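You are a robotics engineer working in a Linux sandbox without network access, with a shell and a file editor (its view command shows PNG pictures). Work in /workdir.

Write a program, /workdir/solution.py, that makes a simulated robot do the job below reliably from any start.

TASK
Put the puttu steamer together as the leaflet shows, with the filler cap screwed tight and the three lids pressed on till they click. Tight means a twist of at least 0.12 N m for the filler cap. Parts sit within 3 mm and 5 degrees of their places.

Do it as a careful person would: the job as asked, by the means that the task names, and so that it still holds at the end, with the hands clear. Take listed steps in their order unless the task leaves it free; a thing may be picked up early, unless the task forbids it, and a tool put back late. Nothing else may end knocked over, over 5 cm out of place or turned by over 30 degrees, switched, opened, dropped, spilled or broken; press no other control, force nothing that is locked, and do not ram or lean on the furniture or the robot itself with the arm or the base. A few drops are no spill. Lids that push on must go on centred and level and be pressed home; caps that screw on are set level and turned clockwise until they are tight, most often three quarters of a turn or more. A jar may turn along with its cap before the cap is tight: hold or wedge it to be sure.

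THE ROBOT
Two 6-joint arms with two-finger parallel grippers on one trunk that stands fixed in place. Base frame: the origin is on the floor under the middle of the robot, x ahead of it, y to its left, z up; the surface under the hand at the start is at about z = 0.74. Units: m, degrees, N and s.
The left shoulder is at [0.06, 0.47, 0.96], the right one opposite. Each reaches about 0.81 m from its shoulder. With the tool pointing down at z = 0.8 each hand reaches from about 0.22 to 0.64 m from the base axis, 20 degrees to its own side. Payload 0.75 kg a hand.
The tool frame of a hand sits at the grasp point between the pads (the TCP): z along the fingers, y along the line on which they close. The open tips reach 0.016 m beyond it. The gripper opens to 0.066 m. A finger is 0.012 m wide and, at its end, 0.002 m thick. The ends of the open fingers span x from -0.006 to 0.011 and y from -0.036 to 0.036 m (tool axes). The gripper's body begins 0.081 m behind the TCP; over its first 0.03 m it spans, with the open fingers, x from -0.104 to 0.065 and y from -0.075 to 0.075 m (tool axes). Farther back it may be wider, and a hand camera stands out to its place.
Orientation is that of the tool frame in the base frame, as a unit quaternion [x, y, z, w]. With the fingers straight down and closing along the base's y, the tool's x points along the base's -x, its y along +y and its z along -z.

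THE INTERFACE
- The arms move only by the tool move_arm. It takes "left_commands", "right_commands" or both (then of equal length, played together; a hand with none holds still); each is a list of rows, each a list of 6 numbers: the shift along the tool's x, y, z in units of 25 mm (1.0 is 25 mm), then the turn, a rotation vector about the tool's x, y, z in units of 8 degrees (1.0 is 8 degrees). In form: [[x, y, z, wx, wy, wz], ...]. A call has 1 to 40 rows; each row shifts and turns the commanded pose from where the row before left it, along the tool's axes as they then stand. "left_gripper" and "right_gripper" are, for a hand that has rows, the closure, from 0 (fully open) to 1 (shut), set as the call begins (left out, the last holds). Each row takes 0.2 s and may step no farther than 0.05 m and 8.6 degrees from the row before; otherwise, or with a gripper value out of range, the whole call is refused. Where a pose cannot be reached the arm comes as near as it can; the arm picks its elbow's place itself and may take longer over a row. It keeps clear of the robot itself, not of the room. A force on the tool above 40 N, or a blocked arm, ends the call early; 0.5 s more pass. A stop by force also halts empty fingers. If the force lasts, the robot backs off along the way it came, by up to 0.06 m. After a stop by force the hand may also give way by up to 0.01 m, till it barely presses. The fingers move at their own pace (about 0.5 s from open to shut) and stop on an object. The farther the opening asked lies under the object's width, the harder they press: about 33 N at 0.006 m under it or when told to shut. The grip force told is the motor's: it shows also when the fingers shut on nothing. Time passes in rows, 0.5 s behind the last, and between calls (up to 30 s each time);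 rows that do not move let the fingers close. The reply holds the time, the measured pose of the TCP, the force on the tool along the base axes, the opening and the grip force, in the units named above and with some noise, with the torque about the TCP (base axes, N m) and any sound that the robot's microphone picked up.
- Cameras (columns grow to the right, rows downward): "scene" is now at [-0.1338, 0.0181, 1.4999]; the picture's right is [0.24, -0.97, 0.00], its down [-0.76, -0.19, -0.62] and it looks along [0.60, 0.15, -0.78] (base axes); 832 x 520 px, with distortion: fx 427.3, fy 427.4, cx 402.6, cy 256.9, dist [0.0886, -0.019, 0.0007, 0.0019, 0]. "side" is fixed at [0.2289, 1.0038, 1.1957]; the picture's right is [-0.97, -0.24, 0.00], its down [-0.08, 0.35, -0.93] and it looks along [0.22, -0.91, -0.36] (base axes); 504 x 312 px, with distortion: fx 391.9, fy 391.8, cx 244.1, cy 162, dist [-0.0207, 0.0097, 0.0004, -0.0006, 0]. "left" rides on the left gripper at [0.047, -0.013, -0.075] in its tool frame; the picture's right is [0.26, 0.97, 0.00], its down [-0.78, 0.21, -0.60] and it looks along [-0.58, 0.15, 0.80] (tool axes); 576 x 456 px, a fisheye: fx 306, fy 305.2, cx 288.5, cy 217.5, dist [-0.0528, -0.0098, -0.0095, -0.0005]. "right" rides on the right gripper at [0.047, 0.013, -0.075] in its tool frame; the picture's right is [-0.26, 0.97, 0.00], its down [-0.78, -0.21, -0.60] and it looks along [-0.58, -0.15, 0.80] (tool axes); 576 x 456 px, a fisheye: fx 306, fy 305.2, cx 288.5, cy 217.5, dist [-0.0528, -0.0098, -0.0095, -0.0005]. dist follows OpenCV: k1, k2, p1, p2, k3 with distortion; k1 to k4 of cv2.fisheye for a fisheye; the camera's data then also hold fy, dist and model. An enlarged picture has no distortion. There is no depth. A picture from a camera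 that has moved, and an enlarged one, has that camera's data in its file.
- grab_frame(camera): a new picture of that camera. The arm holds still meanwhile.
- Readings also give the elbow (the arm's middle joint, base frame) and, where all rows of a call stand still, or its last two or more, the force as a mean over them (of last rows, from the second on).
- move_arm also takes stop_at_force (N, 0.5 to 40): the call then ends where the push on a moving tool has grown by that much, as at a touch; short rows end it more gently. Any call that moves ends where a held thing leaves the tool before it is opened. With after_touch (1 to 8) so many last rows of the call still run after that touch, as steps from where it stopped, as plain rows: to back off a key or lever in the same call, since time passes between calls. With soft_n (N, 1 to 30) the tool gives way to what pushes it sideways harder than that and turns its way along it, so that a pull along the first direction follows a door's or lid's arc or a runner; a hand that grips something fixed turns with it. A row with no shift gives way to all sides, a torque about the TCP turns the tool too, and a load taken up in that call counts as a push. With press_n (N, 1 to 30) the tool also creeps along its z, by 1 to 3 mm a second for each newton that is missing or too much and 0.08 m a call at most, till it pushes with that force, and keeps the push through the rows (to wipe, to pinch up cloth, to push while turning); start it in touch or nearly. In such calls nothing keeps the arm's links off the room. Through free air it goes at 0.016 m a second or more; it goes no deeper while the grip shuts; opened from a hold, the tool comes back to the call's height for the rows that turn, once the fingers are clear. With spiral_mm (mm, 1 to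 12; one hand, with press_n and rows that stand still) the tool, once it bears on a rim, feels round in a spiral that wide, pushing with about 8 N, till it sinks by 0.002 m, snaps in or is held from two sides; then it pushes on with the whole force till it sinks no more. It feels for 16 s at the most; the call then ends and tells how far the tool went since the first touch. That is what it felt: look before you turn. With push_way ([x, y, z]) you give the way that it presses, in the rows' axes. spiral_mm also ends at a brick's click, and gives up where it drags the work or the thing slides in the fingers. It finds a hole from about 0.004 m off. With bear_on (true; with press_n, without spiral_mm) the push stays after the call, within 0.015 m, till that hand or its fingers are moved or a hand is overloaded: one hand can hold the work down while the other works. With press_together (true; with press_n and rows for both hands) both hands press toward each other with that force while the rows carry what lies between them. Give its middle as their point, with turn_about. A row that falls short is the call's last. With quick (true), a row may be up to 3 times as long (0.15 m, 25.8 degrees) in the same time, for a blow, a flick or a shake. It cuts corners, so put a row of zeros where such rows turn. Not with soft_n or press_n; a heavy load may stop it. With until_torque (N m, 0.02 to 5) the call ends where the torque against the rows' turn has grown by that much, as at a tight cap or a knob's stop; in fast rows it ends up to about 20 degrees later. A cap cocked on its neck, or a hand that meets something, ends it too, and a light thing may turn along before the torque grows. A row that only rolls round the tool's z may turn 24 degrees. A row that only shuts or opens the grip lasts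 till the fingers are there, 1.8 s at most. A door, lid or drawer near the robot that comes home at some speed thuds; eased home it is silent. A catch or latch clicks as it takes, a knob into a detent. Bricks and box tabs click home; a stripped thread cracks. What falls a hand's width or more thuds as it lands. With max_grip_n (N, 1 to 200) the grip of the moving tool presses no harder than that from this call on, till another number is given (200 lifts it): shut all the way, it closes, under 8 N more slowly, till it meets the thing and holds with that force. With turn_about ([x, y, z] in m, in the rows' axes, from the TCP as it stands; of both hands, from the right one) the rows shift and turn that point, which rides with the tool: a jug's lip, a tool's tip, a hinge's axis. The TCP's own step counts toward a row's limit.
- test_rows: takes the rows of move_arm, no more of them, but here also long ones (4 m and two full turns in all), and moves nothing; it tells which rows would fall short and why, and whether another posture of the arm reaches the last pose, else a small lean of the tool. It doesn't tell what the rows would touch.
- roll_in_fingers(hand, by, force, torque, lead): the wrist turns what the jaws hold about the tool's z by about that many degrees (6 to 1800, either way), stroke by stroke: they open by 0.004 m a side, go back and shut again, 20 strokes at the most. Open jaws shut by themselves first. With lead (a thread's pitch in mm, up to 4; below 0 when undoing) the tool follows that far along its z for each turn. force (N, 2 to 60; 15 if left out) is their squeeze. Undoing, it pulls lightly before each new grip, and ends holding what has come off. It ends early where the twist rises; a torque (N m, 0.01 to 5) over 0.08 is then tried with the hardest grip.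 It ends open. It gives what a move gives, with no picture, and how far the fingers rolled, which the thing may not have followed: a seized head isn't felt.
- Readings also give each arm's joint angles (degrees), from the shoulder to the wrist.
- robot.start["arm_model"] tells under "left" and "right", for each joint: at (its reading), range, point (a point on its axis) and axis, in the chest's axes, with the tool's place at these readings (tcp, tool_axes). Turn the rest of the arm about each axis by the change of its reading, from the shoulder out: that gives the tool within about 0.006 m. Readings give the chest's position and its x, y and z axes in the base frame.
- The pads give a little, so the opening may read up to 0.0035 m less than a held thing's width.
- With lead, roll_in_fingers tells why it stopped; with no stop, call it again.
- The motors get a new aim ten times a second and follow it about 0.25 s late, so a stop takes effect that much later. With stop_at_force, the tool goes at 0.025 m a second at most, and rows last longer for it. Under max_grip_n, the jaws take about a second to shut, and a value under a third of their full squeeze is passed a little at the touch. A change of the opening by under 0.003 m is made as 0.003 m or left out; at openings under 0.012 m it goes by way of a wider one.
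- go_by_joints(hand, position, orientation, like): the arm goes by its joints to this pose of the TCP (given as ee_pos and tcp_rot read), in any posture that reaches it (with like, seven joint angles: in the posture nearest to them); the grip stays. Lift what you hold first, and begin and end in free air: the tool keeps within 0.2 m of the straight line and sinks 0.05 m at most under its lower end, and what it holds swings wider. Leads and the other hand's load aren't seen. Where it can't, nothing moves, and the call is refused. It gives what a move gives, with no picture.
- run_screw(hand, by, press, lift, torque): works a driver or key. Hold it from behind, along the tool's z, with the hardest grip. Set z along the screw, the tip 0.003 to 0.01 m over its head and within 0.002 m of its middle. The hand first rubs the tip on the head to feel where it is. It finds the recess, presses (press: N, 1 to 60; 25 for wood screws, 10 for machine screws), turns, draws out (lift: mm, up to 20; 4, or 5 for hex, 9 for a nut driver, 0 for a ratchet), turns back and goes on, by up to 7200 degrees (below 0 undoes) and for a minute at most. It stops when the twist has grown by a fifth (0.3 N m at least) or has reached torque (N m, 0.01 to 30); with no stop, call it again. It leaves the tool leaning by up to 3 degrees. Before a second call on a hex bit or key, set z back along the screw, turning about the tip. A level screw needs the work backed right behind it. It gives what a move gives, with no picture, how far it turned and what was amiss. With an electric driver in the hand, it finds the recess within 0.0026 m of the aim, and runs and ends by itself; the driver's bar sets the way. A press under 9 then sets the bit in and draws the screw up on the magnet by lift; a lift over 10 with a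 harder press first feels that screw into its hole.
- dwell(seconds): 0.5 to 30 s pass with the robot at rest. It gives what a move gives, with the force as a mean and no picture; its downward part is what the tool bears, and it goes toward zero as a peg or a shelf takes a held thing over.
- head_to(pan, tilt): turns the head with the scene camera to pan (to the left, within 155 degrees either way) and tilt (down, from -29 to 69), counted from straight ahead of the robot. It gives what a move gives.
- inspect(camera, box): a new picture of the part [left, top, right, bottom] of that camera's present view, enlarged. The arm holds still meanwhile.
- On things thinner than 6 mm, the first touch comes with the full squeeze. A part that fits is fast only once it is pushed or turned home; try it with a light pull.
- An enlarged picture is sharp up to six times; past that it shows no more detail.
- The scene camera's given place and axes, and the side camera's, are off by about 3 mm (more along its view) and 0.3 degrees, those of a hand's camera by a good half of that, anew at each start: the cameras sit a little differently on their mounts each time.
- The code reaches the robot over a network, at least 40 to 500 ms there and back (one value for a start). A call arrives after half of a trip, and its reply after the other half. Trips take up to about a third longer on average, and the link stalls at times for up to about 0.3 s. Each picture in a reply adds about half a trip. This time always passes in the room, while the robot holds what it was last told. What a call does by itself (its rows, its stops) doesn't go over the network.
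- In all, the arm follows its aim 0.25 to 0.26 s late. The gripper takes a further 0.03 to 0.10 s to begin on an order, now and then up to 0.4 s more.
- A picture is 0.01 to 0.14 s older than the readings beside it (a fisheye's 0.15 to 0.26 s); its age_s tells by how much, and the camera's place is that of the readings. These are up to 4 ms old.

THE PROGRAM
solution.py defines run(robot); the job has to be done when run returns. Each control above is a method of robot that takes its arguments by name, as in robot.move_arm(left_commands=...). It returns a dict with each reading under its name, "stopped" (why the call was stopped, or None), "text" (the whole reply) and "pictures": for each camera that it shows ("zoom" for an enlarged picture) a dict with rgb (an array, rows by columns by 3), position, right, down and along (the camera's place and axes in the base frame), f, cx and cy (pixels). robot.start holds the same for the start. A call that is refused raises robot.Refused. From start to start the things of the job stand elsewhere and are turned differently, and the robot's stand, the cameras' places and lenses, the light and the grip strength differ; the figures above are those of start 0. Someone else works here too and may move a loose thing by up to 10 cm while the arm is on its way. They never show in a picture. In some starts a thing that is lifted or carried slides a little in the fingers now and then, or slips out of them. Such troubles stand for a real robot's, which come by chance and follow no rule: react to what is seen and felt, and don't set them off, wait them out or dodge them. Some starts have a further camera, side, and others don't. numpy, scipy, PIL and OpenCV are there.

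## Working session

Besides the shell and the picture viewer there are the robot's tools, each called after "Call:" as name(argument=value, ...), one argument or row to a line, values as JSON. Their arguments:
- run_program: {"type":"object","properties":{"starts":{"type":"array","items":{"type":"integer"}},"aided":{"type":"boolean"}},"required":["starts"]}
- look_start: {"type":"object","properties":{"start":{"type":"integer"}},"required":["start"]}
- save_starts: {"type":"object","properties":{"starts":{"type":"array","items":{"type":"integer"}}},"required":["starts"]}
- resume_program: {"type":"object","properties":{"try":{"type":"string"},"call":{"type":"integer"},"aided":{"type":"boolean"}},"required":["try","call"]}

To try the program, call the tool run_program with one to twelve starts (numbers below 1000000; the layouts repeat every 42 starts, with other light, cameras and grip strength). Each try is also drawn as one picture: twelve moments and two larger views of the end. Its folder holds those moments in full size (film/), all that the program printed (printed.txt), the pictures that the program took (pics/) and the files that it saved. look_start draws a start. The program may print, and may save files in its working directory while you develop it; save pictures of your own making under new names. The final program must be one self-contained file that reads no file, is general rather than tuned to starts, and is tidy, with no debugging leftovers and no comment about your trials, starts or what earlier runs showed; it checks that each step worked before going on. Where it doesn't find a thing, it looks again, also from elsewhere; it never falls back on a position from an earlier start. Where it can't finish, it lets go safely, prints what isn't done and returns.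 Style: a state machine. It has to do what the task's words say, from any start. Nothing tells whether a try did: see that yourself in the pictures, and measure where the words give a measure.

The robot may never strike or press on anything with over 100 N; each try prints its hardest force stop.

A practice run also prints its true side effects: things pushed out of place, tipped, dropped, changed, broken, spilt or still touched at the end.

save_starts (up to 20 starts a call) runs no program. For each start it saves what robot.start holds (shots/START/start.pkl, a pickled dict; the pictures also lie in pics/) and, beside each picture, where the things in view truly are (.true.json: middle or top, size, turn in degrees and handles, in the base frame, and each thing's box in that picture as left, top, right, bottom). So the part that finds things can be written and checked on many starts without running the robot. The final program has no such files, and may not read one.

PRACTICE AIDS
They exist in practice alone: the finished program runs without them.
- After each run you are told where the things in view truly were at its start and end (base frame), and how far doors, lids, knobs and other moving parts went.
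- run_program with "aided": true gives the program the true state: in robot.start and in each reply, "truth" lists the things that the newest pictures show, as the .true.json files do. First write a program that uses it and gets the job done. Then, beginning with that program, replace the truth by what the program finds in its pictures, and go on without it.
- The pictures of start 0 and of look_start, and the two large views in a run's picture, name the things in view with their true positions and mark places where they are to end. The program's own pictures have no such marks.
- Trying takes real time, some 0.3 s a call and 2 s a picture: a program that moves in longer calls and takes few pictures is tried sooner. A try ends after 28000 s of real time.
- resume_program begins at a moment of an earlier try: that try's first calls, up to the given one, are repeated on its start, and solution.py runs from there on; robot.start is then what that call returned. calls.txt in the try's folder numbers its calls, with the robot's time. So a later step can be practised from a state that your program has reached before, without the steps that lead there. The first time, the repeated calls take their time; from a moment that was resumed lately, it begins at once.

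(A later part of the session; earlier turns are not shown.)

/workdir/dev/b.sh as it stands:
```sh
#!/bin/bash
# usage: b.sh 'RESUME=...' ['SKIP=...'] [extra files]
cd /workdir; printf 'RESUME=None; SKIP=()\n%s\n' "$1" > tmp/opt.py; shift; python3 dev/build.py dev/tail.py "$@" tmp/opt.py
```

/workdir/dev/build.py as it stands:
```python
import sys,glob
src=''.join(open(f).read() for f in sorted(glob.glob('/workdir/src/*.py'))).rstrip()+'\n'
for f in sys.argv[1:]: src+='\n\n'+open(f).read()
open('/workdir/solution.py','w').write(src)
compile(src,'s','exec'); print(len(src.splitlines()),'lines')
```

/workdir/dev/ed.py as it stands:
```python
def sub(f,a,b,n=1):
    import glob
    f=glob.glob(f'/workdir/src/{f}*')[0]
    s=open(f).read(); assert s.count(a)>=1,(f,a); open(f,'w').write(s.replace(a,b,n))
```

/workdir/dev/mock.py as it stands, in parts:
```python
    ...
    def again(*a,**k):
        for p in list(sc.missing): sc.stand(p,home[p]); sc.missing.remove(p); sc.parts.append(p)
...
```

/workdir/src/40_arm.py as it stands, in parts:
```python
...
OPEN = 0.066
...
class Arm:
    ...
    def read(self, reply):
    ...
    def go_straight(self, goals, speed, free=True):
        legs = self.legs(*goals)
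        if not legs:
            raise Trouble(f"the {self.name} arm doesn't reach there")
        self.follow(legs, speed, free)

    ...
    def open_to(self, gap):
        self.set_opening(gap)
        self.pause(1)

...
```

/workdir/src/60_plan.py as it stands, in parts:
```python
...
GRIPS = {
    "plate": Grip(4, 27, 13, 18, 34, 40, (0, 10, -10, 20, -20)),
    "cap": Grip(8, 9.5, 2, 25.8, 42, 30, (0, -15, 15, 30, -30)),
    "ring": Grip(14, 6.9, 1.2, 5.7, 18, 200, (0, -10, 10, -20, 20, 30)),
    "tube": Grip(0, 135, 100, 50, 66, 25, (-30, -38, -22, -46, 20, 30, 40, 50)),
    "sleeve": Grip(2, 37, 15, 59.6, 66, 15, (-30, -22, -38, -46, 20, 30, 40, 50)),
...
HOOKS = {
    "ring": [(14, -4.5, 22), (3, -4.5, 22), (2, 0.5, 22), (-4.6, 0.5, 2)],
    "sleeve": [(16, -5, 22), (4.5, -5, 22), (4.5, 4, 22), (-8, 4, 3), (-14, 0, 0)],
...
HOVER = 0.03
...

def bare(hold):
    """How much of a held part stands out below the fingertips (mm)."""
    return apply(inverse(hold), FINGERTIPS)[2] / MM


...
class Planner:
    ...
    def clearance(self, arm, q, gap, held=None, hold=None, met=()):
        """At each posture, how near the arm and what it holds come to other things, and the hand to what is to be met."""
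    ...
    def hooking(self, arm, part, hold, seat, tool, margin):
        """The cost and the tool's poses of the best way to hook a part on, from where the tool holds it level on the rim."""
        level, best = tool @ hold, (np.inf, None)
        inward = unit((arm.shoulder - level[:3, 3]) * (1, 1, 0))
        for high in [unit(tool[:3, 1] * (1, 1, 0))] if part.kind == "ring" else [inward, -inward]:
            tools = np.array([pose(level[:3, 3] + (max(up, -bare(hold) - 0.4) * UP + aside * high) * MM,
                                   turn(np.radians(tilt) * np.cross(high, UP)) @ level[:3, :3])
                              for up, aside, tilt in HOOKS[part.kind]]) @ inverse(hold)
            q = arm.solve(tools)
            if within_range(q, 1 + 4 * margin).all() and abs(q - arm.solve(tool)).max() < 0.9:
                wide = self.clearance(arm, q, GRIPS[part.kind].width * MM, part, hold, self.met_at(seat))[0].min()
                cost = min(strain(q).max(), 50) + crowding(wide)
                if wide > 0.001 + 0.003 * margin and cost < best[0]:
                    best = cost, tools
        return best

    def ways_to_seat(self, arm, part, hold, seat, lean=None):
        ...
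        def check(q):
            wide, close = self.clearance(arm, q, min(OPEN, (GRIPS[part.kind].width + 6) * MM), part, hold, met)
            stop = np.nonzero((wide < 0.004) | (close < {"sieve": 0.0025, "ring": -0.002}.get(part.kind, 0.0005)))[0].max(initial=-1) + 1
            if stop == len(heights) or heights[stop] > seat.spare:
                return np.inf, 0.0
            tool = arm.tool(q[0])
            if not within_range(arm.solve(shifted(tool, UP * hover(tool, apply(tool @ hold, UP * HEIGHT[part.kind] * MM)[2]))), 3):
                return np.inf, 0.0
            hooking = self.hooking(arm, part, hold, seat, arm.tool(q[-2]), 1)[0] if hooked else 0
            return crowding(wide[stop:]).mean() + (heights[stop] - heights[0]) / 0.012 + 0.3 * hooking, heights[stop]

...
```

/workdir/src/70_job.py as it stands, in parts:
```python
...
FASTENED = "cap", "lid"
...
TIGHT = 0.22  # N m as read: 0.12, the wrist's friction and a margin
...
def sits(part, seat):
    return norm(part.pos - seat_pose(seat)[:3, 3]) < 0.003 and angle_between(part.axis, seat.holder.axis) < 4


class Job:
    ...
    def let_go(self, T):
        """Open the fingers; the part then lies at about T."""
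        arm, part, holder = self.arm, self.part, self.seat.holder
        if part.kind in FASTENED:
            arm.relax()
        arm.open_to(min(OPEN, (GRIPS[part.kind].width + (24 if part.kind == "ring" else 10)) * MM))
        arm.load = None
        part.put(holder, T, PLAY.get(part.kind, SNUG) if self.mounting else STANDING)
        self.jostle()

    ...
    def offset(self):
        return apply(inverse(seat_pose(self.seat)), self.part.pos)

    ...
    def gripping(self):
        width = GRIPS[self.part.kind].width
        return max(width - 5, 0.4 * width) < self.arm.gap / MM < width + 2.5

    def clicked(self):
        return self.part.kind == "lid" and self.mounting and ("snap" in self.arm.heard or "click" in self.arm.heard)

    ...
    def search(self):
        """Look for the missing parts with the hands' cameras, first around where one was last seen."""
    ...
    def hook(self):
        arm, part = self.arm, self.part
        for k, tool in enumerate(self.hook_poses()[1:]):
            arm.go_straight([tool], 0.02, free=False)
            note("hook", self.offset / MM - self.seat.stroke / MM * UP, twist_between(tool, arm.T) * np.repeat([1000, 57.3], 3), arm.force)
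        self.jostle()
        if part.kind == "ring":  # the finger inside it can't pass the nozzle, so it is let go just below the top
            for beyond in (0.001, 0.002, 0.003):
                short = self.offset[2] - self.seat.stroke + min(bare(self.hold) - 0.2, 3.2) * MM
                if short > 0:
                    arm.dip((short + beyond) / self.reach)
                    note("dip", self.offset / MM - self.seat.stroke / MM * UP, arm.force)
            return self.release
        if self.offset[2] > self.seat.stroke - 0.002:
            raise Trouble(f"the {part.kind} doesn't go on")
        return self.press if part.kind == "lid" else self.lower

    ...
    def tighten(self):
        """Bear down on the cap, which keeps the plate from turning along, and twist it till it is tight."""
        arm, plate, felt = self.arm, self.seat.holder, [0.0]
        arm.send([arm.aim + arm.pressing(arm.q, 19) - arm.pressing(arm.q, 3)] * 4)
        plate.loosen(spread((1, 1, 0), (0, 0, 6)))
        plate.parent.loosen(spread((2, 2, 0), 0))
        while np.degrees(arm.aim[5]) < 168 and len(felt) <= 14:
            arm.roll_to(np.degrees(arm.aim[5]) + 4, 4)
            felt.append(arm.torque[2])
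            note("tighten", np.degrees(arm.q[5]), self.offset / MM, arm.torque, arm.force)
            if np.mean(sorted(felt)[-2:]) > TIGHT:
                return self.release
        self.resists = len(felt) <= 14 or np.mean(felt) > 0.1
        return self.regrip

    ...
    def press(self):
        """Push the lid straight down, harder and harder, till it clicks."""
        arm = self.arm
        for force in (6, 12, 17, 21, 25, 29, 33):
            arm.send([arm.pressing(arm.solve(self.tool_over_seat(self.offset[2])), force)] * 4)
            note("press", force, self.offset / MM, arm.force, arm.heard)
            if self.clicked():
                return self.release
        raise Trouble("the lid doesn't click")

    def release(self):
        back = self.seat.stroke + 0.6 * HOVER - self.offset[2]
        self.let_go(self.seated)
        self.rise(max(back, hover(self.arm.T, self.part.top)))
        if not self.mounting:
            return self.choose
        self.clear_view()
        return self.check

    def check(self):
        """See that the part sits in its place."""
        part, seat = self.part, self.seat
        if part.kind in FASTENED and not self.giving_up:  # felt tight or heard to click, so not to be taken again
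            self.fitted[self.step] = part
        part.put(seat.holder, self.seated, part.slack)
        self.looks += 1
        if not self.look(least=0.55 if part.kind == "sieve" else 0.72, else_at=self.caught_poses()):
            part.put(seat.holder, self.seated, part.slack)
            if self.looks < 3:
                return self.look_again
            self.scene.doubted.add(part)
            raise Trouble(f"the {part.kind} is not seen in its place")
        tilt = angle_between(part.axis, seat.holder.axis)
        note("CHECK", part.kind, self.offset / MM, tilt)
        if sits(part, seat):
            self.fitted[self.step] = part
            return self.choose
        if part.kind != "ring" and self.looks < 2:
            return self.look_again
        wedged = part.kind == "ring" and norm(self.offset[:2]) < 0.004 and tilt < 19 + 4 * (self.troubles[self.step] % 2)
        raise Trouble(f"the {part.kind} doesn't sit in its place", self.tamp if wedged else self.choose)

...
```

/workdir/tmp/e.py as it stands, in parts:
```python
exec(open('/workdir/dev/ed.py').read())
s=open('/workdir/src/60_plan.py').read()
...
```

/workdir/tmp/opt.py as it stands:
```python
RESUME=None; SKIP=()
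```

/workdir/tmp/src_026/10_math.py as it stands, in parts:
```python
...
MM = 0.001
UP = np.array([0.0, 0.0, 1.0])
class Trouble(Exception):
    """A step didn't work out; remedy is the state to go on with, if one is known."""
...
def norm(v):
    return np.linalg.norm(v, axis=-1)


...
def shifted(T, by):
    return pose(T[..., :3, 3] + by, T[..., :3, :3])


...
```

```bash
cd /workdir && python3 - <<'EOF'
exec(open('dev/ed.py').read())
sub('60','"ring": [(14, -4.5, 22), (3, -4.5, 22), (2, 0.5, 22), (-4.6, 0.5, 2)],','"ring": [(14, -4.5, 22), (3, -4.5, 22), (2, 1.0, 22), (-3.9, 1.2, 2)],')
sub('60','max(up, -bare(hold) - 0.4)','max(up, 0.7 - bare(hold))')
sub('60','''def bare(hold):''','''def parted(kind, less=0):
    """The opening at which the fingers let go of a part."""
    return min(OPEN, (GRIPS[kind].width + (24 if kind == "ring" else 10) - less) * MM)


def bare(hold):''')
sub('60','self.clearance(arm, q, min(OPEN, (GRIPS[part.kind].width + 6) * MM), part, hold, met)','self.clearance(arm, q, parted(part.kind, 4), part, hold, met)')
sub('70','arm.open_to(min(OPEN, (GRIPS[part.kind].width + (24 if part.kind == "ring" else 10)) * MM))','arm.open_to(parted(part.kind))')
sub('70','''            for beyond in (0.001, 0.002, 0.003):
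                short = self.offset[2] - self.seat.stroke + min(bare(self.hold) - 0.2, 3.2) * MM''','''            for beyond in (0.0005, 0.0015, 0.0025):
                short = self.offset[2] - self.seat.stroke + min(bare(self.hold) - 1.2, 2.6) * MM''')
sub('70','''            if np.mean(sorted(felt)[-2:]) > TIGHT:
                return self.release''','''            if np.mean(sorted(felt)[-2:]) > TIGHT:
                return self.fastened''')
sub('70','''            if self.clicked():
                return self.release
        raise Trouble("the lid doesn't click")

    def release(self):
        back = self.seat.stroke + 0.6 * HOVER - self.offset[2]
        self.let_go(self.seated)
''','''            if self.clicked():
                return self.fastened
        raise Trouble("the lid doesn't click")

    def fastened(self):
        """The part was felt tight or heard to click, so it is not to be taken again."""
        self.fitted[self.step] = self.part
        return self.release

    def release(self):
        back, held = self.seat.stroke + 0.6 * HOVER - self.offset[2], self.arm.T
        self.let_go(self.seated)
        if self.part.kind == "ring" and self.mounting:  # the inner finger must not drag it up again
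            self.arm.go_straight([shifted(held, 0.005 * (UP - held[:3, 1]))], 0.03, free=False)
''')
sub('70','''        if part.kind in FASTENED and not self.giving_up:  # felt tight or heard to click, so not to be taken again
            self.fitted[self.step] = part
''','')
sub('70','''        if sits(part, seat):
            self.fitted[self.step] = part
            return self.choose
        if part.kind != "ring"''','''        if sits(part, seat):
            if part.kind not in FASTENED:
                self.fitted[self.step] = part
            return self.choose
        if part.kind != "ring"''')
sub('70','''            if self.clicked():
                return self.release
            if self.gripping() and self.threaded:''','''            if self.clicked():
                return self.fastened
            if near and self.mounting and not self.gripping():  # it may have dropped into its place
                return self.release
            if self.gripping() and self.threaded:''')
EOF
python3 - <<'EOF'
import glob,re,numpy as np
from collections import Counter
for f in sorted(glob.glob('/workdir/runs/02[67]_*/log.txt')):
    kind=None; ev=[]; n=0
    for l in open(f):
        m=re.search(r"state (\w+) \[\('(\w+)'",l)
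        if m: kind=m[2]
        if ' seen ' in l and 'TROUBLE' not in l:
            v=re.findall(r'\[([^\]]*)\]',l)
            if len(v)==3:
                t=np.array(v[2].split(),float); n+=1
                if np.linalg.norm(t[:3])>3.5 or np.linalg.norm(t[3:])>3: ev.append((kind,int(l.split()[0]),round(np.linalg.norm(t[:3]),1),round(np.linalg.norm(t[3:]),1)))
        if 'left the fingers' in l or 'left the tool' in l or 'leaves' in l: ev.append((kind,int(l.split()[0]),l.split(None,2)[2].strip()[:70]))
    print(f.split('/')[-2],n,ev)
EOF
```

```text
026_start51 6 [('plate', 39, np.float64(4.6), np.float64(4.3))]
026_start52 26 [('tube', 246, np.float64(4.5), np.float64(1.1)), ('tube', 261, np.float64(17.6), np.float64(0.3)), ('tube', 281, np.float64(4.3), np.float64(2.8))]
026_start53 23 []
026_start54 22 []
026_start55 12 []
026_start56 6 []
026_start57 8 [('ring', 196, np.float64(5.0), np.float64(2.9))]
026_start58 18 [('ring', 160, np.float64(3.7), np.float64(4.4)), ('tube', 239, np.float64(3.7), np.float64(1.1))]
026_start59 20 []
026_start61 21 [('sleeve', 269, np.float64(5.2), np.float64(1.0))]
027_start62 5 []
027_start63 4 []
027_start64 4 []
027_start65 5 []
027_start66 5 []
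027_start67 4 []
027_start68 4 []
027_start69 5 []
027_start70 4 [('ring', 73, np.float64(5.2), np.float64(8.6)), ('ring', 77, 'STOPPED stopped in row 13 (left hand): the held thing left the tool; t'), ('ring', 77, 'TROUBLE the left arm was stopped: stopped in row 13 (left hand): the h')]
027_start71 4 []
027_start72 4 []
027_start73 4 []
```

```bash
cd /workdir && dev/b.sh "PATIENCE=5" && (timeout 400 python3 dev/mock.py 0.1 32 & timeout 400 python3 dev/mock.py 0.15 20; wait) && rm -rf tmp/src_031 && cp -r src tmp/src_031 && df -h /workdir | tail -1 && du -sh runs
```

```text
2019 lines
20 50 states {'make_room': 3, 'recover': 4, 'review': 4} 7 troubles: Not done: cap 1, ring 1, ring  cpu 16s sim 162s 
   choose: no way to bring a cap to its place
   grasp: slipped
   choose: no way to bring a cap to its place
   approach: stopped
   choose: no way to bring a cap to its place
   approach: the cap is not where it was
   approach: the cap is not where it was
32 285 states {'recover': 15, 'review': 9, 'set_down': 1} 15 troubles: The steamer is put together. cpu 68s sim 1044s 
/dev/vda        252G  4.5G   77G   6% /
2.8G	runs
```

```bash
cd /workdir && (timeout 500 python3 dev/mock.py 0 20 34 & timeout 500 python3 dev/mock.py 0 17 33; wait)
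```

```text
17 192 states {} 0 troubles: The steamer is put together. cpu 44s sim 737s 
20 207 states {'make_room': 2} 2 troubles: The steamer is put together. cpu 58s sim 774s 
   choose: no way to bring a cap to its place
   choose: no way to bring a ring to its place
34 191 states {} 0 troubles: The steamer is put together. cpu 46s sim 728s 
33 214 states {} 0 troubles: The steamer is put together. cpu 70s sim 857s 
```

View /workdir/shots/20/pics/000_scene.png

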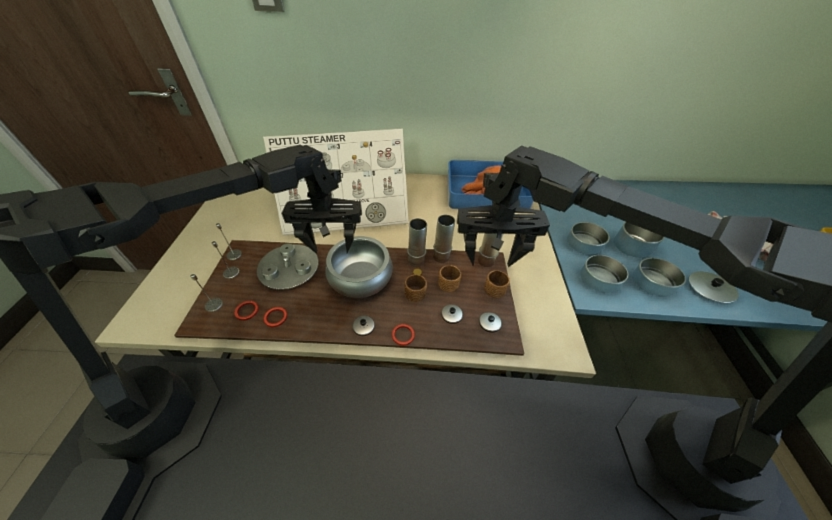

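Call:
run_program(
  starts=[74,75,76,77,78,79,80,81,86,104,88,90],
)

```text
start 74: the program ran to its end; ended at 1401 s after 661 calls; force stops 0; side effects: none; picture: runs/031_start74/film.png
truly, at the start (base frame, m): puttu pot middle [0.49, 0.081, 0.794], turned 92.0 degrees; nozzle plate middle [0.509, 0.3, 0.774], turned -73.0 degrees; sealing ring middle [0.309, 0.415, 0.755], turned 35.0 degrees; puttu tube middle [0.592, -0.108, 0.827], turned -28.0 degrees; coir sleeve middle [0.489, -0.085, 0.777], turned 171.0 degrees; stemmed sieve middle [0.597, 0.447, 0.814], turned -98.0 degrees; sealing ring middle [0.33, 0.315, 0.755], turned -159.0 degrees; puttu tube middle [0.573, -0.193, 0.827], turned -6.0 degrees; coir sleeve middle [0.462, -0.175, 0.777], turned 92.0 degrees; stemmed sieve middle [0.475, 0.456, 0.814], turned 92.0 degrees; sealing ring middle [0.339, 0.187, 0.755], turned 92.0 degrees; puttu tube middle [0.604, -0.309, 0.827], turned 2.0 degrees; coir sleeve middle [0.488, -0.313, 0.777], turned 94.0 degrees; stemmed sieve middle [0.395, 0.454, 0.814], turned 92.0 degrees; filler cap middle [0.341, 0.106, 0.759], turned 69.0 degrees; tube lid middle [0.346, -0.045, 0.765], turned -173.0 degrees
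truly, at the end (base frame, m): puttu pot middle [0.483, 0.095, 0.794], turned 96.0 degrees; nozzle plate middle [0.483, 0.094, 0.852], turned -67.0 degrees; sealing ring middle [0.531, 0.115, 0.843], turned -70.0 degrees; puttu tube middle [0.53, 0.114, 0.922], turned 4.0 degrees; coir sleeve middle [0.529, 0.114, 0.917], turned -136.0 degrees; stemmed sieve middle [0.441, 0.123, 0.922], turned -115.0 degrees; sealing ring middle [0.476, 0.042, 0.843], turned -58.0 degrees; puttu tube middle [0.475, 0.041, 0.922], turned 46.0 degrees; coir sleeve middle [0.475, 0.04, 0.917], turned 145.0 degrees; stemmed sieve middle [0.476, 0.041, 0.922], turned -67.0 degrees; sealing ring middle [0.441, 0.125, 0.843], turned 40.0 degrees; puttu tube middle [0.441, 0.124, 0.922], turned 64.0 degrees; coir sleeve middle [0.44, 0.124, 0.917], turned 176.0 degrees; stemmed sieve middle [0.529, 0.114, 0.922], turned -76.0 degrees; filler cap middle [0.483, 0.094, 0.873], turned 27.0 degrees; tube lid middle [0.53, 0.114, 1.003], turned -137.0 degrees
carry: the right arm was stopped: stopped in row 7 (right hand): the held thing left the tool; the commanded pose is now the measured one
grasp: the fingers don't get round the sleeve
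enter: the sieve doesn't go in
The steamer is put together.
todo [] 0 wall 3019

start 75: the program ran to its end; ended at 1461 s after 660 calls; force stops 0; side effects: none; picture: runs/031_start75/film.png
truly, at the start (base frame, m): puttu pot middle [0.492, 0.028, 0.794], turned 90.0 degrees; nozzle plate middle [0.517, 0.246, 0.774], turned -75.0 degrees; sealing ring middle [0.344, 0.318, 0.755], turned 90.0 degrees; puttu tube middle [0.612, -0.143, 0.827], turned 178.0 degrees; coir sleeve middle [0.457, -0.132, 0.777], turned 90.0 degrees; stemmed sieve middle [0.546, 0.408, 0.814], turned -174.0 degrees; sealing ring middle [0.335, 0.434, 0.755], turned 31.0 degrees; puttu tube middle [0.616, -0.225, 0.827], turned -71.0 degrees; coir sleeve middle [0.457, -0.227, 0.777], turned 90.0 degrees; stemmed sieve middle [0.468, 0.395, 0.814], turned 69.0 degrees; sealing ring middle [0.318, 0.176, 0.755], turned 140.0 degrees; puttu tube middle [0.605, -0.351, 0.827], turned 12.0 degrees; coir sleeve middle [0.314, -0.046, 0.777], turned 163.0 degrees; stemmed sieve middle [0.407, 0.403, 0.814], turned 90.0 degrees; filler cap middle [0.344, 0.082, 0.759], turned -25.0 degrees; tube lid middle [0.336, -0.139, 0.765], turned 110.0 degrees
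truly, at the end (base frame, m): puttu pot middle [0.461, 0.058, 0.794], turned 86.0 degrees; nozzle plate middle [0.46, 0.058, 0.852], turned -88.0 degrees; sealing ring middle [0.435, 0.012, 0.843], turned 132.0 degrees; puttu tube middle [0.511, 0.06, 0.922], turned -130.0 degrees; coir sleeve middle [0.436, 0.011, 0.917], turned 179.0 degrees; stemmed sieve middle [0.431, 0.1, 0.922], turned 148.0 degrees; sealing ring middle [0.512, 0.06, 0.843], turned 149.0 degrees; puttu tube middle [0.436, 0.011, 0.922], turned -29.0 degrees; coir sleeve middle [0.432, 0.101, 0.917], turned -179.0 degrees; stemmed sieve middle [0.435, 0.011, 0.922], turned 152.0 degrees; sealing ring middle [0.431, 0.101, 0.843], turned 115.0 degrees; puttu tube middle [0.432, 0.101, 0.922], turned 66.0 degrees; coir sleeve middle [0.511, 0.06, 0.917], turned -175.0 degrees; stemmed sieve middle [0.511, 0.059, 0.922], turned 152.0 degrees; filler cap middle [0.46, 0.058, 0.873], turned -78.0 degrees; tube lid middle [0.511, 0.06, 1.003], turned 123.0 degrees
check: the ring doesn't sit in its place
check: the ring doesn't sit in its place
check: the ring doesn't sit in its place
check: the ring doesn't sit in its place
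check: the ring doesn't sit in its place
check: the ring doesn't sit in its place
check: the ring doesn't sit in its place
approach: the sleeve is not where it was
The steamer is put together.
todo [] 0 wall 3350

start 76: the program ran to its end; ended at 1175 s after 484 calls; force stops 0; side effects: none; picture: runs/031_start76/film.png
truly, at the start (base frame, m): puttu pot middle [0.48, 0.175, 0.794], turned 89.0 degrees; nozzle plate middle [0.508, 0.393, 0.774], turned -76.0 degrees; sealing ring middle [0.335, 0.467, 0.755], turned 89.0 degrees; puttu tube middle [0.553, 0.014, 0.827], turned 89.0 degrees; coir sleeve middle [0.457, 0.032, 0.777], turned -2.0 degrees; stemmed sieve middle [0.579, 0.549, 0.814], turned -172.0 degrees; sealing ring middle [0.352, 0.381, 0.755], turned 70.0 degrees; puttu tube middle [0.641, -0.084, 0.815], turned 75.0 degrees; coir sleeve middle [0.442, -0.079, 0.777], turned 89.0 degrees; stemmed sieve middle [0.48, 0.55, 0.814], turned 89.0 degrees; sealing ring middle [0.303, 0.125, 0.755], turned -10.0 degrees; puttu tube middle [0.559, -0.229, 0.827], turned -9.0 degrees; coir sleeve middle [0.426, -0.22, 0.777], turned 89.0 degrees; stemmed sieve middle [0.337, 0.564, 0.814], turned -92.0 degrees; filler cap middle [0.516, -0.115, 0.759], turned -171.0 degrees; tube lid middle [0.355, 0.026, 0.765], turned -8.0 degrees
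truly, at the end (base frame, m): puttu pot middle [0.481, 0.175, 0.794], turned 89.0 degrees; nozzle plate middle [0.48, 0.175, 0.852], turned -77.0 degrees; sealing ring middle [0.531, 0.187, 0.843], turned 70.0 degrees; puttu tube middle [0.531, 0.186, 0.922], turned 103.0 degrees; coir sleeve middle [0.464, 0.126, 0.917], turned 1.0 degrees; stemmed sieve middle [0.444, 0.213, 0.922], turned 139.0 degrees; sealing ring middle [0.466, 0.126, 0.843], turned 30.0 degrees; puttu tube middle [0.465, 0.126, 0.922], turned 117.0 degrees; coir sleeve middle [0.532, 0.187, 0.917], turned 62.0 degrees; stemmed sieve middle [0.465, 0.126, 0.922], turned 152.0 degrees; sealing ring middle [0.445, 0.214, 0.843], turned -28.0 degrees; puttu tube middle [0.445, 0.213, 0.922], turned 3.0 degrees; coir sleeve middle [0.446, 0.213, 0.917], turned 151.0 degrees; stemmed sieve middle [0.531, 0.186, 0.922], turned -20.0 degrees; filler cap middle [0.48, 0.175, 0.873], turned -12.0 degrees; tube lid middle [0.531, 0.186, 1.003], turned 25.0 degrees
approach: the plate is not where it was
The steamer is put together.
todo [] 0 wall 2475

start 77: the program ran to its end; ended at 1094 s after 453 calls; force stops 0; side effects: none; picture: runs/031_start77/film.png
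truly, at the start (base frame, m): puttu pot middle [0.486, 0.193, 0.794], turned 91.0 degrees; nozzle plate middle [0.509, 0.412, 0.774], turned -74.0 degrees; sealing ring middle [0.321, 0.557, 0.755], turned -162.0 degrees; puttu tube middle [0.577, 0.014, 0.827], turned 168.0 degrees; coir sleeve middle [0.485, 0.01, 0.777], turned -97.0 degrees; stemmed sieve middle [0.558, 0.569, 0.814], turned 91.0 degrees; sealing ring middle [0.356, 0.385, 0.755], turned -88.0 degrees; puttu tube middle [0.604, -0.084, 0.827], turned 88.0 degrees; coir sleeve middle [0.485, -0.079, 0.777], turned -89.0 degrees; stemmed sieve middle [0.478, 0.568, 0.814], turned 91.0 degrees; sealing ring middle [0.337, 0.302, 0.755], turned 91.0 degrees; puttu tube middle [0.534, -0.213, 0.827], turned 1.0 degrees; coir sleeve middle [0.455, -0.157, 0.777], turned 91.0 degrees; stemmed sieve middle [0.398, 0.568, 0.814], turned 91.0 degrees; filler cap middle [0.314, 0.136, 0.759], turned 7.0 degrees; tube lid middle [0.329, 0.04, 0.765], turned -24.0 degrees
truly, at the end (base frame, m): puttu pot middle [0.483, 0.193, 0.794], turned 87.0 degrees; nozzle plate middle [0.481, 0.192, 0.852], turned -79.0 degrees; sealing ring middle [0.532, 0.202, 0.843], turned 158.0 degrees; puttu tube middle [0.532, 0.204, 0.922], turned -180.0 degrees; coir sleeve middle [0.531, 0.205, 0.917], turned -66.0 degrees; stemmed sieve middle [0.449, 0.232, 0.922], turned 52.0 degrees; sealing ring middle [0.465, 0.143, 0.843], turned -112.0 degrees; puttu tube middle [0.465, 0.143, 0.922], turned 128.0 degrees; coir sleeve middle [0.466, 0.144, 0.917], turned -8.0 degrees; stemmed sieve middle [0.466, 0.144, 0.922], turned -48.0 degrees; sealing ring middle [0.446, 0.232, 0.843], turned 48.0 degrees; puttu tube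 middle [0.447, 0.232, 0.922], turned 42.0 degrees; coir sleeve middle [0.448, 0.232, 0.917], turned 92.0 degrees; stemmed sieve middle [0.533, 0.204, 0.922], turned -67.0 degrees; filler cap middle [0.481, 0.192, 0.873], turned 120.0 degrees; tube lid middle [0.465, 0.143, 1.003], turned -62.0 degrees
The steamer is put together.
todo [] 0 wall 2439

start 78: the program ran to its end; ended at 1345 s after 551 calls; force stops 0; side effects: none; picture: runs/031_start78/film.png
truly, at the start (base frame, m): puttu pot middle [0.487, 0.074, 0.794], turned 92.0 degrees; nozzle plate middle [0.505, 0.293, 0.774], turned -73.0 degrees; sealing ring middle [0.347, 0.364, 0.755], turned 179.0 degrees; puttu tube middle [0.529, -0.098, 0.827], turned 94.0 degrees; coir sleeve middle [0.491, -0.184, 0.777], turned 170.0 degrees; stemmed sieve middle [0.55, 0.451, 0.814], turned 92.0 degrees; sealing ring middle [0.32, 0.452, 0.755], turned -9.0 degrees; puttu tube middle [0.607, -0.19, 0.827], turned 153.0 degrees; coir sleeve middle [0.321, -0.287, 0.777], turned 152.0 degrees; stemmed sieve middle [0.356, 0.257, 0.814], turned -51.0 degrees; sealing ring middle [0.336, 0.147, 0.755], turned -140.0 degrees; puttu tube middle [0.603, -0.293, 0.827], turned 179.0 degrees; coir sleeve middle [0.524, -0.292, 0.777], turned -161.0 degrees; stemmed sieve middle [0.39, 0.446, 0.814], turned 92.0 degrees; filler cap middle [0.331, -0.007, 0.759], turned 87.0 degrees; tube lid middle [0.449, -0.072, 0.765], turned 173.0 degrees
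truly, at the end (base frame, m): puttu pot middle [0.479, 0.088, 0.794], turned 95.0 degrees; nozzle plate middle [0.479, 0.089, 0.852], turned -78.0 degrees; sealing ring middle [0.529, 0.1, 0.843], turned 33.0 degrees; puttu tube middle [0.529, 0.1, 0.922], turned 107.0 degrees; coir sleeve middle [0.529, 0.1, 0.917], turned -178.0 degrees; stemmed sieve middle [0.444, 0.127, 0.922], turned 45.0 degrees; sealing ring middle [0.463, 0.039, 0.843], turned 11.0 degrees; puttu tube middle [0.463, 0.038, 0.922], turned -146.0 degrees; coir sleeve middle [0.462, 0.037, 0.917], turned -109.0 degrees; stemmed sieve middle [0.463, 0.038, 0.922], turned 52.0 degrees; sealing ring middle [0.443, 0.127, 0.843], turned -139.0 degrees; puttu tube middle [0.444, 0.127, 0.922], turned -119.0 degrees; coir sleeve middle [0.444, 0.127, 0.917], turned -118.0 degrees; stemmed sieve middle [0.53, 0.1, 0.922], turned -177.0 degrees; filler cap middle [0.479, 0.089, 0.873], turned 168.0 degrees; tube lid middle [0.444, 0.127, 1.003], turned 146.0 degrees
approach: the sleeve is not where it was
The steamer is put together.
todo [] 0 wall 2920

start 79: the program ran to its end; ended at 1308 s after 565 calls; force stops 0; side effects: none; picture: runs/031_start79/film.png
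truly, at the start (base frame, m): puttu pot middle [0.49, 0.166, 0.794], turned -95.0 degrees; nozzle plate middle [0.517, 0.396, 0.774], turned -75.0 degrees; sealing ring middle [0.344, 0.468, 0.755], turned 90.0 degrees; puttu tube middle [0.657, -0.083, 0.815], turned 119.0 degrees; coir sleeve middle [0.457, 0.018, 0.777], turned 90.0 degrees; stemmed sieve middle [0.592, 0.558, 0.814], turned 49.0 degrees; sealing ring middle [0.344, 0.378, 0.755], turned 90.0 degrees; puttu tube middle [0.567, -0.077, 0.827], turned 90.0 degrees; coir sleeve middle [0.457, -0.077, 0.777], turned 90.0 degrees; stemmed sieve middle [0.487, 0.553, 0.814], turned 90.0 degrees; sealing ring middle [0.344, 0.288, 0.755], turned 90.0 degrees; puttu tube middle [0.534, -0.231, 0.827], turned -96.0 degrees; coir sleeve middle [0.457, -0.172, 0.777], turned 90.0 degrees; stemmed sieve middle [0.379, 0.565, 0.814], turned -15.0 degrees; filler cap middle [0.312, 0.223, 0.759], turned -135.0 degrees; tube lid middle [0.315, 0.037, 0.765], turned -101.0 degrees
truly, at the end (base frame, m): puttu pot middle [0.482, 0.169, 0.794], turned -93.0 degrees; nozzle plate middle [0.481, 0.168, 0.852], turned -69.0 degrees; sealing ring middle [0.529, 0.187, 0.843], turned 38.0 degrees; puttu tube middle [0.441, 0.201, 0.922], turned 70.0 degrees; coir sleeve middle [0.474, 0.116, 0.917], turned 93.0 degrees; stemmed sieve middle [0.443, 0.202, 0.922], turned 10.0 degrees; sealing ring middle [0.473, 0.116, 0.843], turned 61.0 degrees; puttu tube middle [0.53, 0.188, 0.922], turned 132.0 degrees; coir sleeve middle [0.531, 0.188, 0.917], turned 62.0 degrees; stemmed sieve middle [0.475, 0.117, 0.922], turned -69.0 degrees; sealing ring middle [0.44, 0.201, 0.843], turned 55.0 degrees; puttu tube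 middle [0.474, 0.118, 0.922], turned -43.0 degrees; coir sleeve middle [0.442, 0.201, 0.917], turned 151.0 degrees; stemmed sieve middle [0.532, 0.188, 0.922], turned -175.0 degrees; filler cap middle [0.481, 0.168, 0.873], turned 7.0 degrees; tube lid middle [0.53, 0.188, 1.003], turned -171.0 degrees
check: the ring doesn't sit in its place
choose: no tube is to be seen
The steamer is put together.
todo [] 0 wall 2591

start 80: the program ran to its end; ended at 1044 s after 484 calls; force stops 0; side effects: none; picture: runs/031_start80/film.png
truly, at the start (base frame, m): puttu pot middle [0.492, 0.228, 0.794], turned 90.0 degrees; nozzle plate middle [0.517, 0.446, 0.774], turned -75.0 degrees; sealing ring middle [0.357, 0.458, 0.755], turned -121.0 degrees; puttu tube middle [0.597, 0.069, 0.827], turned 27.0 degrees; coir sleeve middle [0.327, 0.18, 0.777], turned 2.0 degrees; stemmed sieve middle [0.567, 0.603, 0.814], turned 90.0 degrees; sealing ring middle [0.32, 0.635, 0.755], turned 61.0 degrees; puttu tube middle [0.567, -0.027, 0.827], turned 90.0 degrees; coir sleeve middle [0.457, -0.027, 0.777], turned 90.0 degrees; stemmed sieve middle [0.48, 0.636, 0.814], turned 114.0 degrees; sealing ring middle [0.326, 0.318, 0.755], turned -22.0 degrees; puttu tube middle [0.572, -0.169, 0.827], turned -18.0 degrees; coir sleeve middle [0.454, -0.151, 0.777], turned -130.0 degrees; stemmed sieve middle [0.409, 0.636, 0.814], turned -55.0 degrees; filler cap middle [0.315, 0.533, 0.759], turned -128.0 degrees; tube lid middle [0.352, 0.068, 0.765], turned 90.0 degrees
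truly, at the end (base frame, m): puttu pot middle [0.49, 0.229, 0.794], turned 89.0 degrees; nozzle plate middle [0.489, 0.23, 0.852], turned -69.0 degrees; sealing ring middle [0.537, 0.249, 0.843], turned -150.0 degrees; puttu tube middle [0.537, 0.248, 0.922], turned 38.0 degrees; coir sleeve middle [0.538, 0.247, 0.917], turned 155.0 degrees; stemmed sieve middle [0.448, 0.264, 0.922], turned 52.0 degrees; sealing ring middle [0.448, 0.262, 0.843], turned -36.0 degrees; puttu tube middle [0.481, 0.178, 0.922], turned 89.0 degrees; coir sleeve middle [0.48, 0.178, 0.917], turned 158.0 degrees; stemmed sieve middle [0.482, 0.177, 0.922], turned -28.0 degrees; sealing ring middle [0.48, 0.178, 0.843], turned -10.0 degrees; puttu tube middle [0.447, 0.263, 0.922], turned 3.0 degrees; coir sleeve middle [0.448, 0.262, 0.917], turned -89.0 degrees; stemmed sieve middle [0.538, 0.247, 0.922], turned 169.0 degrees; filler cap middle [0.489, 0.23, 0.873], turned -80.0 degrees; tube lid middle [0.537, 0.248, 1.003], turned 51.0 degrees
grasp: the fingers closed to 0 mm on the ring
The steamer is put together.
todo [] 0 wall 2446

start 81: the program ran to its end; ended at 1285 s after 566 calls; force stops 0; side effects: none; picture: runs/031_start81/film.png
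truly, at the start (base frame, m): puttu pot middle [0.547, 0.126, 0.794], turned 91.0 degrees; nozzle plate middle [0.567, 0.345, 0.774], turned -74.0 degrees; sealing ring middle [0.396, 0.43, 0.755], turned 91.0 degrees; puttu tube middle [0.625, -0.032, 0.827], turned 91.0 degrees; coir sleeve middle [0.391, 0.149, 0.777], turned -3.0 degrees; stemmed sieve middle [0.644, 0.508, 0.814], turned -153.0 degrees; sealing ring middle [0.394, 0.323, 0.755], turned 91.0 degrees; puttu tube middle [0.628, -0.127, 0.827], turned 91.0 degrees; coir sleeve middle [0.534, -0.019, 0.777], turned -95.0 degrees; stemmed sieve middle [0.484, 0.492, 0.814], turned 40.0 degrees; sealing ring middle [0.405, 0.242, 0.755], turned 98.0 degrees; puttu tube middle [0.647, -0.206, 0.827], turned 73.0 degrees; coir sleeve middle [0.53, -0.195, 0.777], turned -25.0 degrees; stemmed sieve middle [0.371, 0.518, 0.814], turned -133.0 degrees; filler cap middle [0.398, 0.056, 0.759], turned -139.0 degrees; tube lid middle [0.394, -0.043, 0.765], turned 3.0 degrees
truly, at the end (base frame, m): puttu pot middle [0.522, 0.159, 0.794], turned 93.0 degrees; nozzle plate middle [0.522, 0.157, 0.852], turned -67.0 degrees; sealing ring middle [0.569, 0.178, 0.843], turned -24.0 degrees; puttu tube middle [0.57, 0.178, 0.922], turned 124.0 degrees; coir sleeve middle [0.57, 0.178, 0.917], turned -1.0 degrees; stemmed sieve middle [0.481, 0.188, 0.922], turned 169.0 degrees; sealing ring middle [0.516, 0.107, 0.843], turned -41.0 degrees; puttu tube middle [0.516, 0.106, 0.922], turned 164.0 degrees; coir sleeve middle [0.515, 0.105, 0.917], turned -71.0 degrees; stemmed sieve middle [0.516, 0.104, 0.922], turned -117.0 degrees; sealing ring middle [0.48, 0.188, 0.843], turned 66.0 degrees; puttu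 tube middle [0.481, 0.188, 0.922], turned 125.0 degrees; coir sleeve middle [0.481, 0.187, 0.917], turned 57.0 degrees; stemmed sieve middle [0.569, 0.178, 0.922], turned 78.0 degrees; filler cap middle [0.522, 0.157, 0.873], turned -121.0 degrees; tube lid middle [0.57, 0.178, 1.003], turned 24.0 degrees
check: the ring doesn't sit in its place
check: the ring doesn't sit in its place
The steamer is put together.
todo [] 0 wall 2839

start 86: the program ran to its end; ended at 1190 s after 551 calls; force stops 0; side effects: none; picture: runs/031_start86/film.png
truly, at the start (base frame, m): puttu pot middle [0.492, 0.178, 0.794], turned 90.0 degrees; nozzle plate middle [0.517, 0.396, 0.774], turned -75.0 degrees; sealing ring middle [0.313, 0.452, 0.755], turned 91.0 degrees; puttu tube middle [0.567, 0.018, 0.827], turned 90.0 degrees; coir sleeve middle [0.484, -0.011, 0.777], turned -148.0 degrees; stemmed sieve middle [0.576, 0.586, 0.814], turned -129.0 degrees; sealing ring middle [0.344, 0.378, 0.755], turned 90.0 degrees; puttu tube middle [0.65, -0.084, 0.815], turned -102.0 degrees; coir sleeve middle [0.331, 0.109, 0.777], turned -61.0 degrees; stemmed sieve middle [0.319, 0.523, 0.814], turned 155.0 degrees; sealing ring middle [0.344, 0.288, 0.755], turned 90.0 degrees; puttu tube middle [0.537, -0.216, 0.827], turned 76.0 degrees; coir sleeve middle [0.452, -0.105, 0.777], turned -170.0 degrees; stemmed sieve middle [0.5, 0.574, 0.814], turned 175.0 degrees; filler cap middle [0.305, 0.188, 0.759], turned -98.0 degrees; tube lid middle [0.374, 0.002, 0.765], turned 19.0 degrees
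truly, at the end (base frame, m): puttu pot middle [0.486, 0.182, 0.794], turned 88.0 degrees; nozzle plate middle [0.486, 0.182, 0.852], turned -80.0 degrees; sealing ring middle [0.538, 0.192, 0.843], turned 31.0 degrees; puttu tube middle [0.538, 0.192, 0.922], turned 101.0 degrees; coir sleeve middle [0.469, 0.134, 0.917], turned -95.0 degrees; stemmed sieve middle [0.452, 0.222, 0.922], turned -168.0 degrees; sealing ring middle [0.468, 0.134, 0.843], turned 69.0 degrees; puttu tube middle [0.468, 0.134, 0.922], turned -162.0 degrees; coir sleeve middle [0.539, 0.192, 0.917], turned 79.0 degrees; stemmed sieve middle [0.468, 0.135, 0.922], turned -22.0 degrees; sealing ring middle [0.452, 0.222, 0.843], turned 94.0 degrees; puttu tube middle [0.452, 0.222, 0.922], turned 136.0 degrees; coir sleeve middle [0.452, 0.221, 0.917], turned -150.0 degrees; stemmed sieve middle [0.537, 0.192, 0.922], turned -104.0 degrees; filler cap middle [0.486, 0.182, 0.873], turned 8.0 degrees; tube lid middle [0.538, 0.192, 1.003], turned 38.0 degrees
check: the ring doesn't sit in its place
grasp: the left arm was stopped: stopped in row 7 (left hand): the held thing left the tool; the commanded pose is now the measured one
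enter: the sieve doesn't go in
enter: the sieve doesn't go in
The steamer is put together.
todo [] 0 wall 2523

start 104: the program ran to its end; ended at 1254 s after 571 calls; force stops 0; side effects: none; picture: runs/031_start104/film.png
truly, at the start (base frame, m): puttu pot middle [0.481, 0.166, 0.794], turned 91.0 degrees; nozzle plate middle [0.503, 0.385, 0.774], turned -74.0 degrees; sealing ring middle [0.346, 0.446, 0.755], turned -177.0 degrees; puttu tube middle [0.557, 0.007, 0.827], turned 91.0 degrees; coir sleeve middle [0.433, 0.005, 0.777], turned -154.0 degrees; stemmed sieve middle [0.542, 0.562, 0.814], turned -30.0 degrees; sealing ring middle [0.331, 0.365, 0.755], turned 91.0 degrees; puttu tube middle [0.579, -0.07, 0.827], turned 176.0 degrees; coir sleeve middle [0.474, -0.089, 0.777], turned -168.0 degrees; stemmed sieve middle [0.472, 0.541, 0.814], turned 91.0 degrees; sealing ring middle [0.301, 0.03, 0.755], turned 67.0 degrees; puttu tube middle [0.572, -0.205, 0.827], turned 166.0 degrees; coir sleeve middle [0.465, -0.218, 0.777], turned 58.0 degrees; stemmed sieve middle [0.36, 0.539, 0.814], turned -141.0 degrees; filler cap middle [0.501, 0.002, 0.759], turned 83.0 degrees; tube lid middle [0.319, 0.133, 0.765], turned -43.0 degrees
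truly, at the end (base frame, m): puttu pot middle [0.473, 0.169, 0.794], turned 87.0 degrees; nozzle plate middle [0.473, 0.168, 0.852], turned -79.0 degrees; sealing ring middle [0.524, 0.178, 0.843], turned 159.0 degrees; puttu tube middle [0.524, 0.178, 0.922], turned 101.0 degrees; coir sleeve middle [0.524, 0.177, 0.917], turned -12.0 degrees; stemmed sieve middle [0.439, 0.206, 0.922], turned -78.0 degrees; sealing ring middle [0.456, 0.12, 0.843], turned 72.0 degrees; puttu tube middle [0.456, 0.118, 0.922], turned -155.0 degrees; coir sleeve middle [0.456, 0.117, 0.917], turned -97.0 degrees; stemmed sieve middle [0.456, 0.118, 0.922], turned 132.0 degrees; sealing ring middle [0.439, 0.208, 0.843], turned 85.0 degrees; puttu tube middle [0.439, 0.206, 0.922], turned -145.0 degrees; coir sleeve middle [0.44, 0.206, 0.917], turned 47.0 degrees; stemmed sieve middle [0.524, 0.179, 0.922], turned 60.0 degrees; filler cap middle [0.473, 0.168, 0.873], turned -129.0 degrees; tube lid middle [0.524, 0.178, 1.003], turned -91.0 degrees
choose: no way to bring a cap to its place
check: the ring doesn't sit in its place
enter: the sieve doesn't go in
enter: the sieve doesn't go in
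enter: the sieve doesn't go in
grasp: the left arm was stopped: stopped in row 8 (left hand): the held thing left the tool; the commanded pose is now the measured one
The steamer is put together.
todo [] 0 wall 2683

start 88: the program ran to its end; ended at 1071 s after 504 calls; force stops 0; side effects: none; picture: runs/031_start88/film.png
truly, at the start (base frame, m): puttu pot middle [0.49, 0.18, 0.794], turned 89.0 degrees; nozzle plate middle [0.497, 0.402, 0.774], turned -7.0 degrees; sealing ring middle [0.334, 0.467, 0.755], turned -162.0 degrees; puttu tube middle [0.604, 0.022, 0.827], turned -42.0 degrees; coir sleeve middle [0.452, 0.021, 0.777], turned 89.0 degrees; stemmed sieve middle [0.574, 0.553, 0.814], turned 89.0 degrees; sealing ring middle [0.324, 0.381, 0.755], turned -158.0 degrees; puttu tube middle [0.559, -0.076, 0.827], turned 89.0 degrees; coir sleeve middle [0.461, -0.06, 0.777], turned -98.0 degrees; stemmed sieve middle [0.306, 0.546, 0.814], turned 86.0 degrees; sealing ring middle [0.345, 0.252, 0.755], turned -52.0 degrees; puttu tube middle [0.523, -0.222, 0.827], turned 89.0 degrees; coir sleeve middle [0.428, -0.223, 0.777], turned -9.0 degrees; stemmed sieve middle [0.368, 0.572, 0.814], turned 179.0 degrees; filler cap middle [0.365, 0.318, 0.759], turned -93.0 degrees; tube lid middle [0.309, 0.084, 0.765], turned -13.0 degrees
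truly, at the end (base frame, m): puttu pot middle [0.487, 0.178, 0.794], turned 90.0 degrees; nozzle plate middle [0.485, 0.177, 0.852], turned -54.0 degrees; sealing ring middle [0.489, 0.125, 0.843], turned -121.0 degrees; puttu tube middle [0.49, 0.124, 0.922], turned -46.0 degrees; coir sleeve middle [0.489, 0.124, 0.917], turned 136.0 degrees; stemmed sieve middle [0.438, 0.198, 0.922], turned 43.0 degrees; sealing ring middle [0.528, 0.207, 0.843], turned -168.0 degrees; puttu tube middle [0.527, 0.206, 0.922], turned 144.0 degrees; coir sleeve middle [0.528, 0.206, 0.917], turned -125.0 degrees; sealing ring middle [0.437, 0.197, 0.843], turned -84.0 degrees; puttu tube middle [0.437, 0.198, 0.922], turned 145.0 degrees; coir sleeve middle [0.438, 0.198, 0.917], turned -42.0 degrees; stemmed sieve middle [0.527, 0.206, 0.922], turned 16.0 degrees; filler cap middle [0.485, 0.177, 0.873], turned -94.0 degrees; tube lid middle [0.49, 0.124, 1.003], turned -96.0 degrees; tube lid middle [0.527, 0.206, 1.003], turned -88.0 degrees
grasp: the left arm was stopped: stopped in row 8 (left hand): the held thing left the tool; the commanded pose is now the measured one
The steamer is put together.
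todo [] 0 wall 2360

start 90: the program ran to its end; ended at 1018 s after 455 calls; force stops 0; side effects: none; picture: runs/031_start90/film.png
truly, at the start (base frame, m): puttu pot middle [0.542, 0.228, 0.794], turned 90.0 degrees; nozzle plate middle [0.567, 0.446, 0.774], turned -75.0 degrees; sealing ring middle [0.392, 0.503, 0.755], turned 78.0 degrees; puttu tube middle [0.617, 0.068, 0.827], turned 90.0 degrees; coir sleeve middle [0.507, 0.068, 0.777], turned 90.0 degrees; stemmed sieve middle [0.617, 0.603, 0.814], turned 90.0 degrees; sealing ring middle [0.394, 0.428, 0.755], turned 90.0 degrees; puttu tube middle [0.619, -0.008, 0.827], turned 169.0 degrees; coir sleeve middle [0.507, -0.027, 0.777], turned 90.0 degrees; stemmed sieve middle [0.495, 0.613, 0.814], turned -79.0 degrees; sealing ring middle [0.375, 0.277, 0.755], turned 8.0 degrees; puttu tube middle [0.613, -0.145, 0.827], turned 110.0 degrees; coir sleeve middle [0.506, -0.181, 0.777], turned 138.0 degrees; stemmed sieve middle [0.41, 0.618, 0.814], turned -66.0 degrees; filler cap middle [0.402, 0.193, 0.759], turned 123.0 degrees; tube lid middle [0.396, 0.094, 0.765], turned 132.0 degrees
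truly, at the end (base frame, m): puttu pot middle [0.541, 0.228, 0.794], turned 89.0 degrees; nozzle plate middle [0.541, 0.229, 0.852], turned -69.0 degrees; sealing ring middle [0.588, 0.248, 0.843], turned -2.0 degrees; puttu tube middle [0.59, 0.247, 0.922], turned 103.0 degrees; coir sleeve middle [0.59, 0.247, 0.917], turned 111.0 degrees; stemmed sieve middle [0.501, 0.264, 0.922], turned 51.0 degrees; sealing ring middle [0.532, 0.178, 0.843], turned 80.0 degrees; puttu tube middle [0.532, 0.178, 0.922], turned -160.0 degrees; coir sleeve middle [0.532, 0.179, 0.917], turned 152.0 degrees; stemmed sieve middle [0.531, 0.179, 0.922], turned 102.0 degrees; sealing ring middle [0.5, 0.262, 0.843], turned 36.0 degrees; puttu tube middle [0.5, 0.263, 0.922], turned 151.0 degrees; coir sleeve middle [0.5, 0.262, 0.917], turned 158.0 degrees; stemmed sieve middle [0.59, 0.247, 0.922], turned 134.0 degrees; filler cap middle [0.541, 0.229, 0.873], turned -163.0 degrees; tube lid middle [0.59, 0.247, 1.003], turned 43.0 degrees
The steamer is put together.
todo [] 0 wall 2256
```

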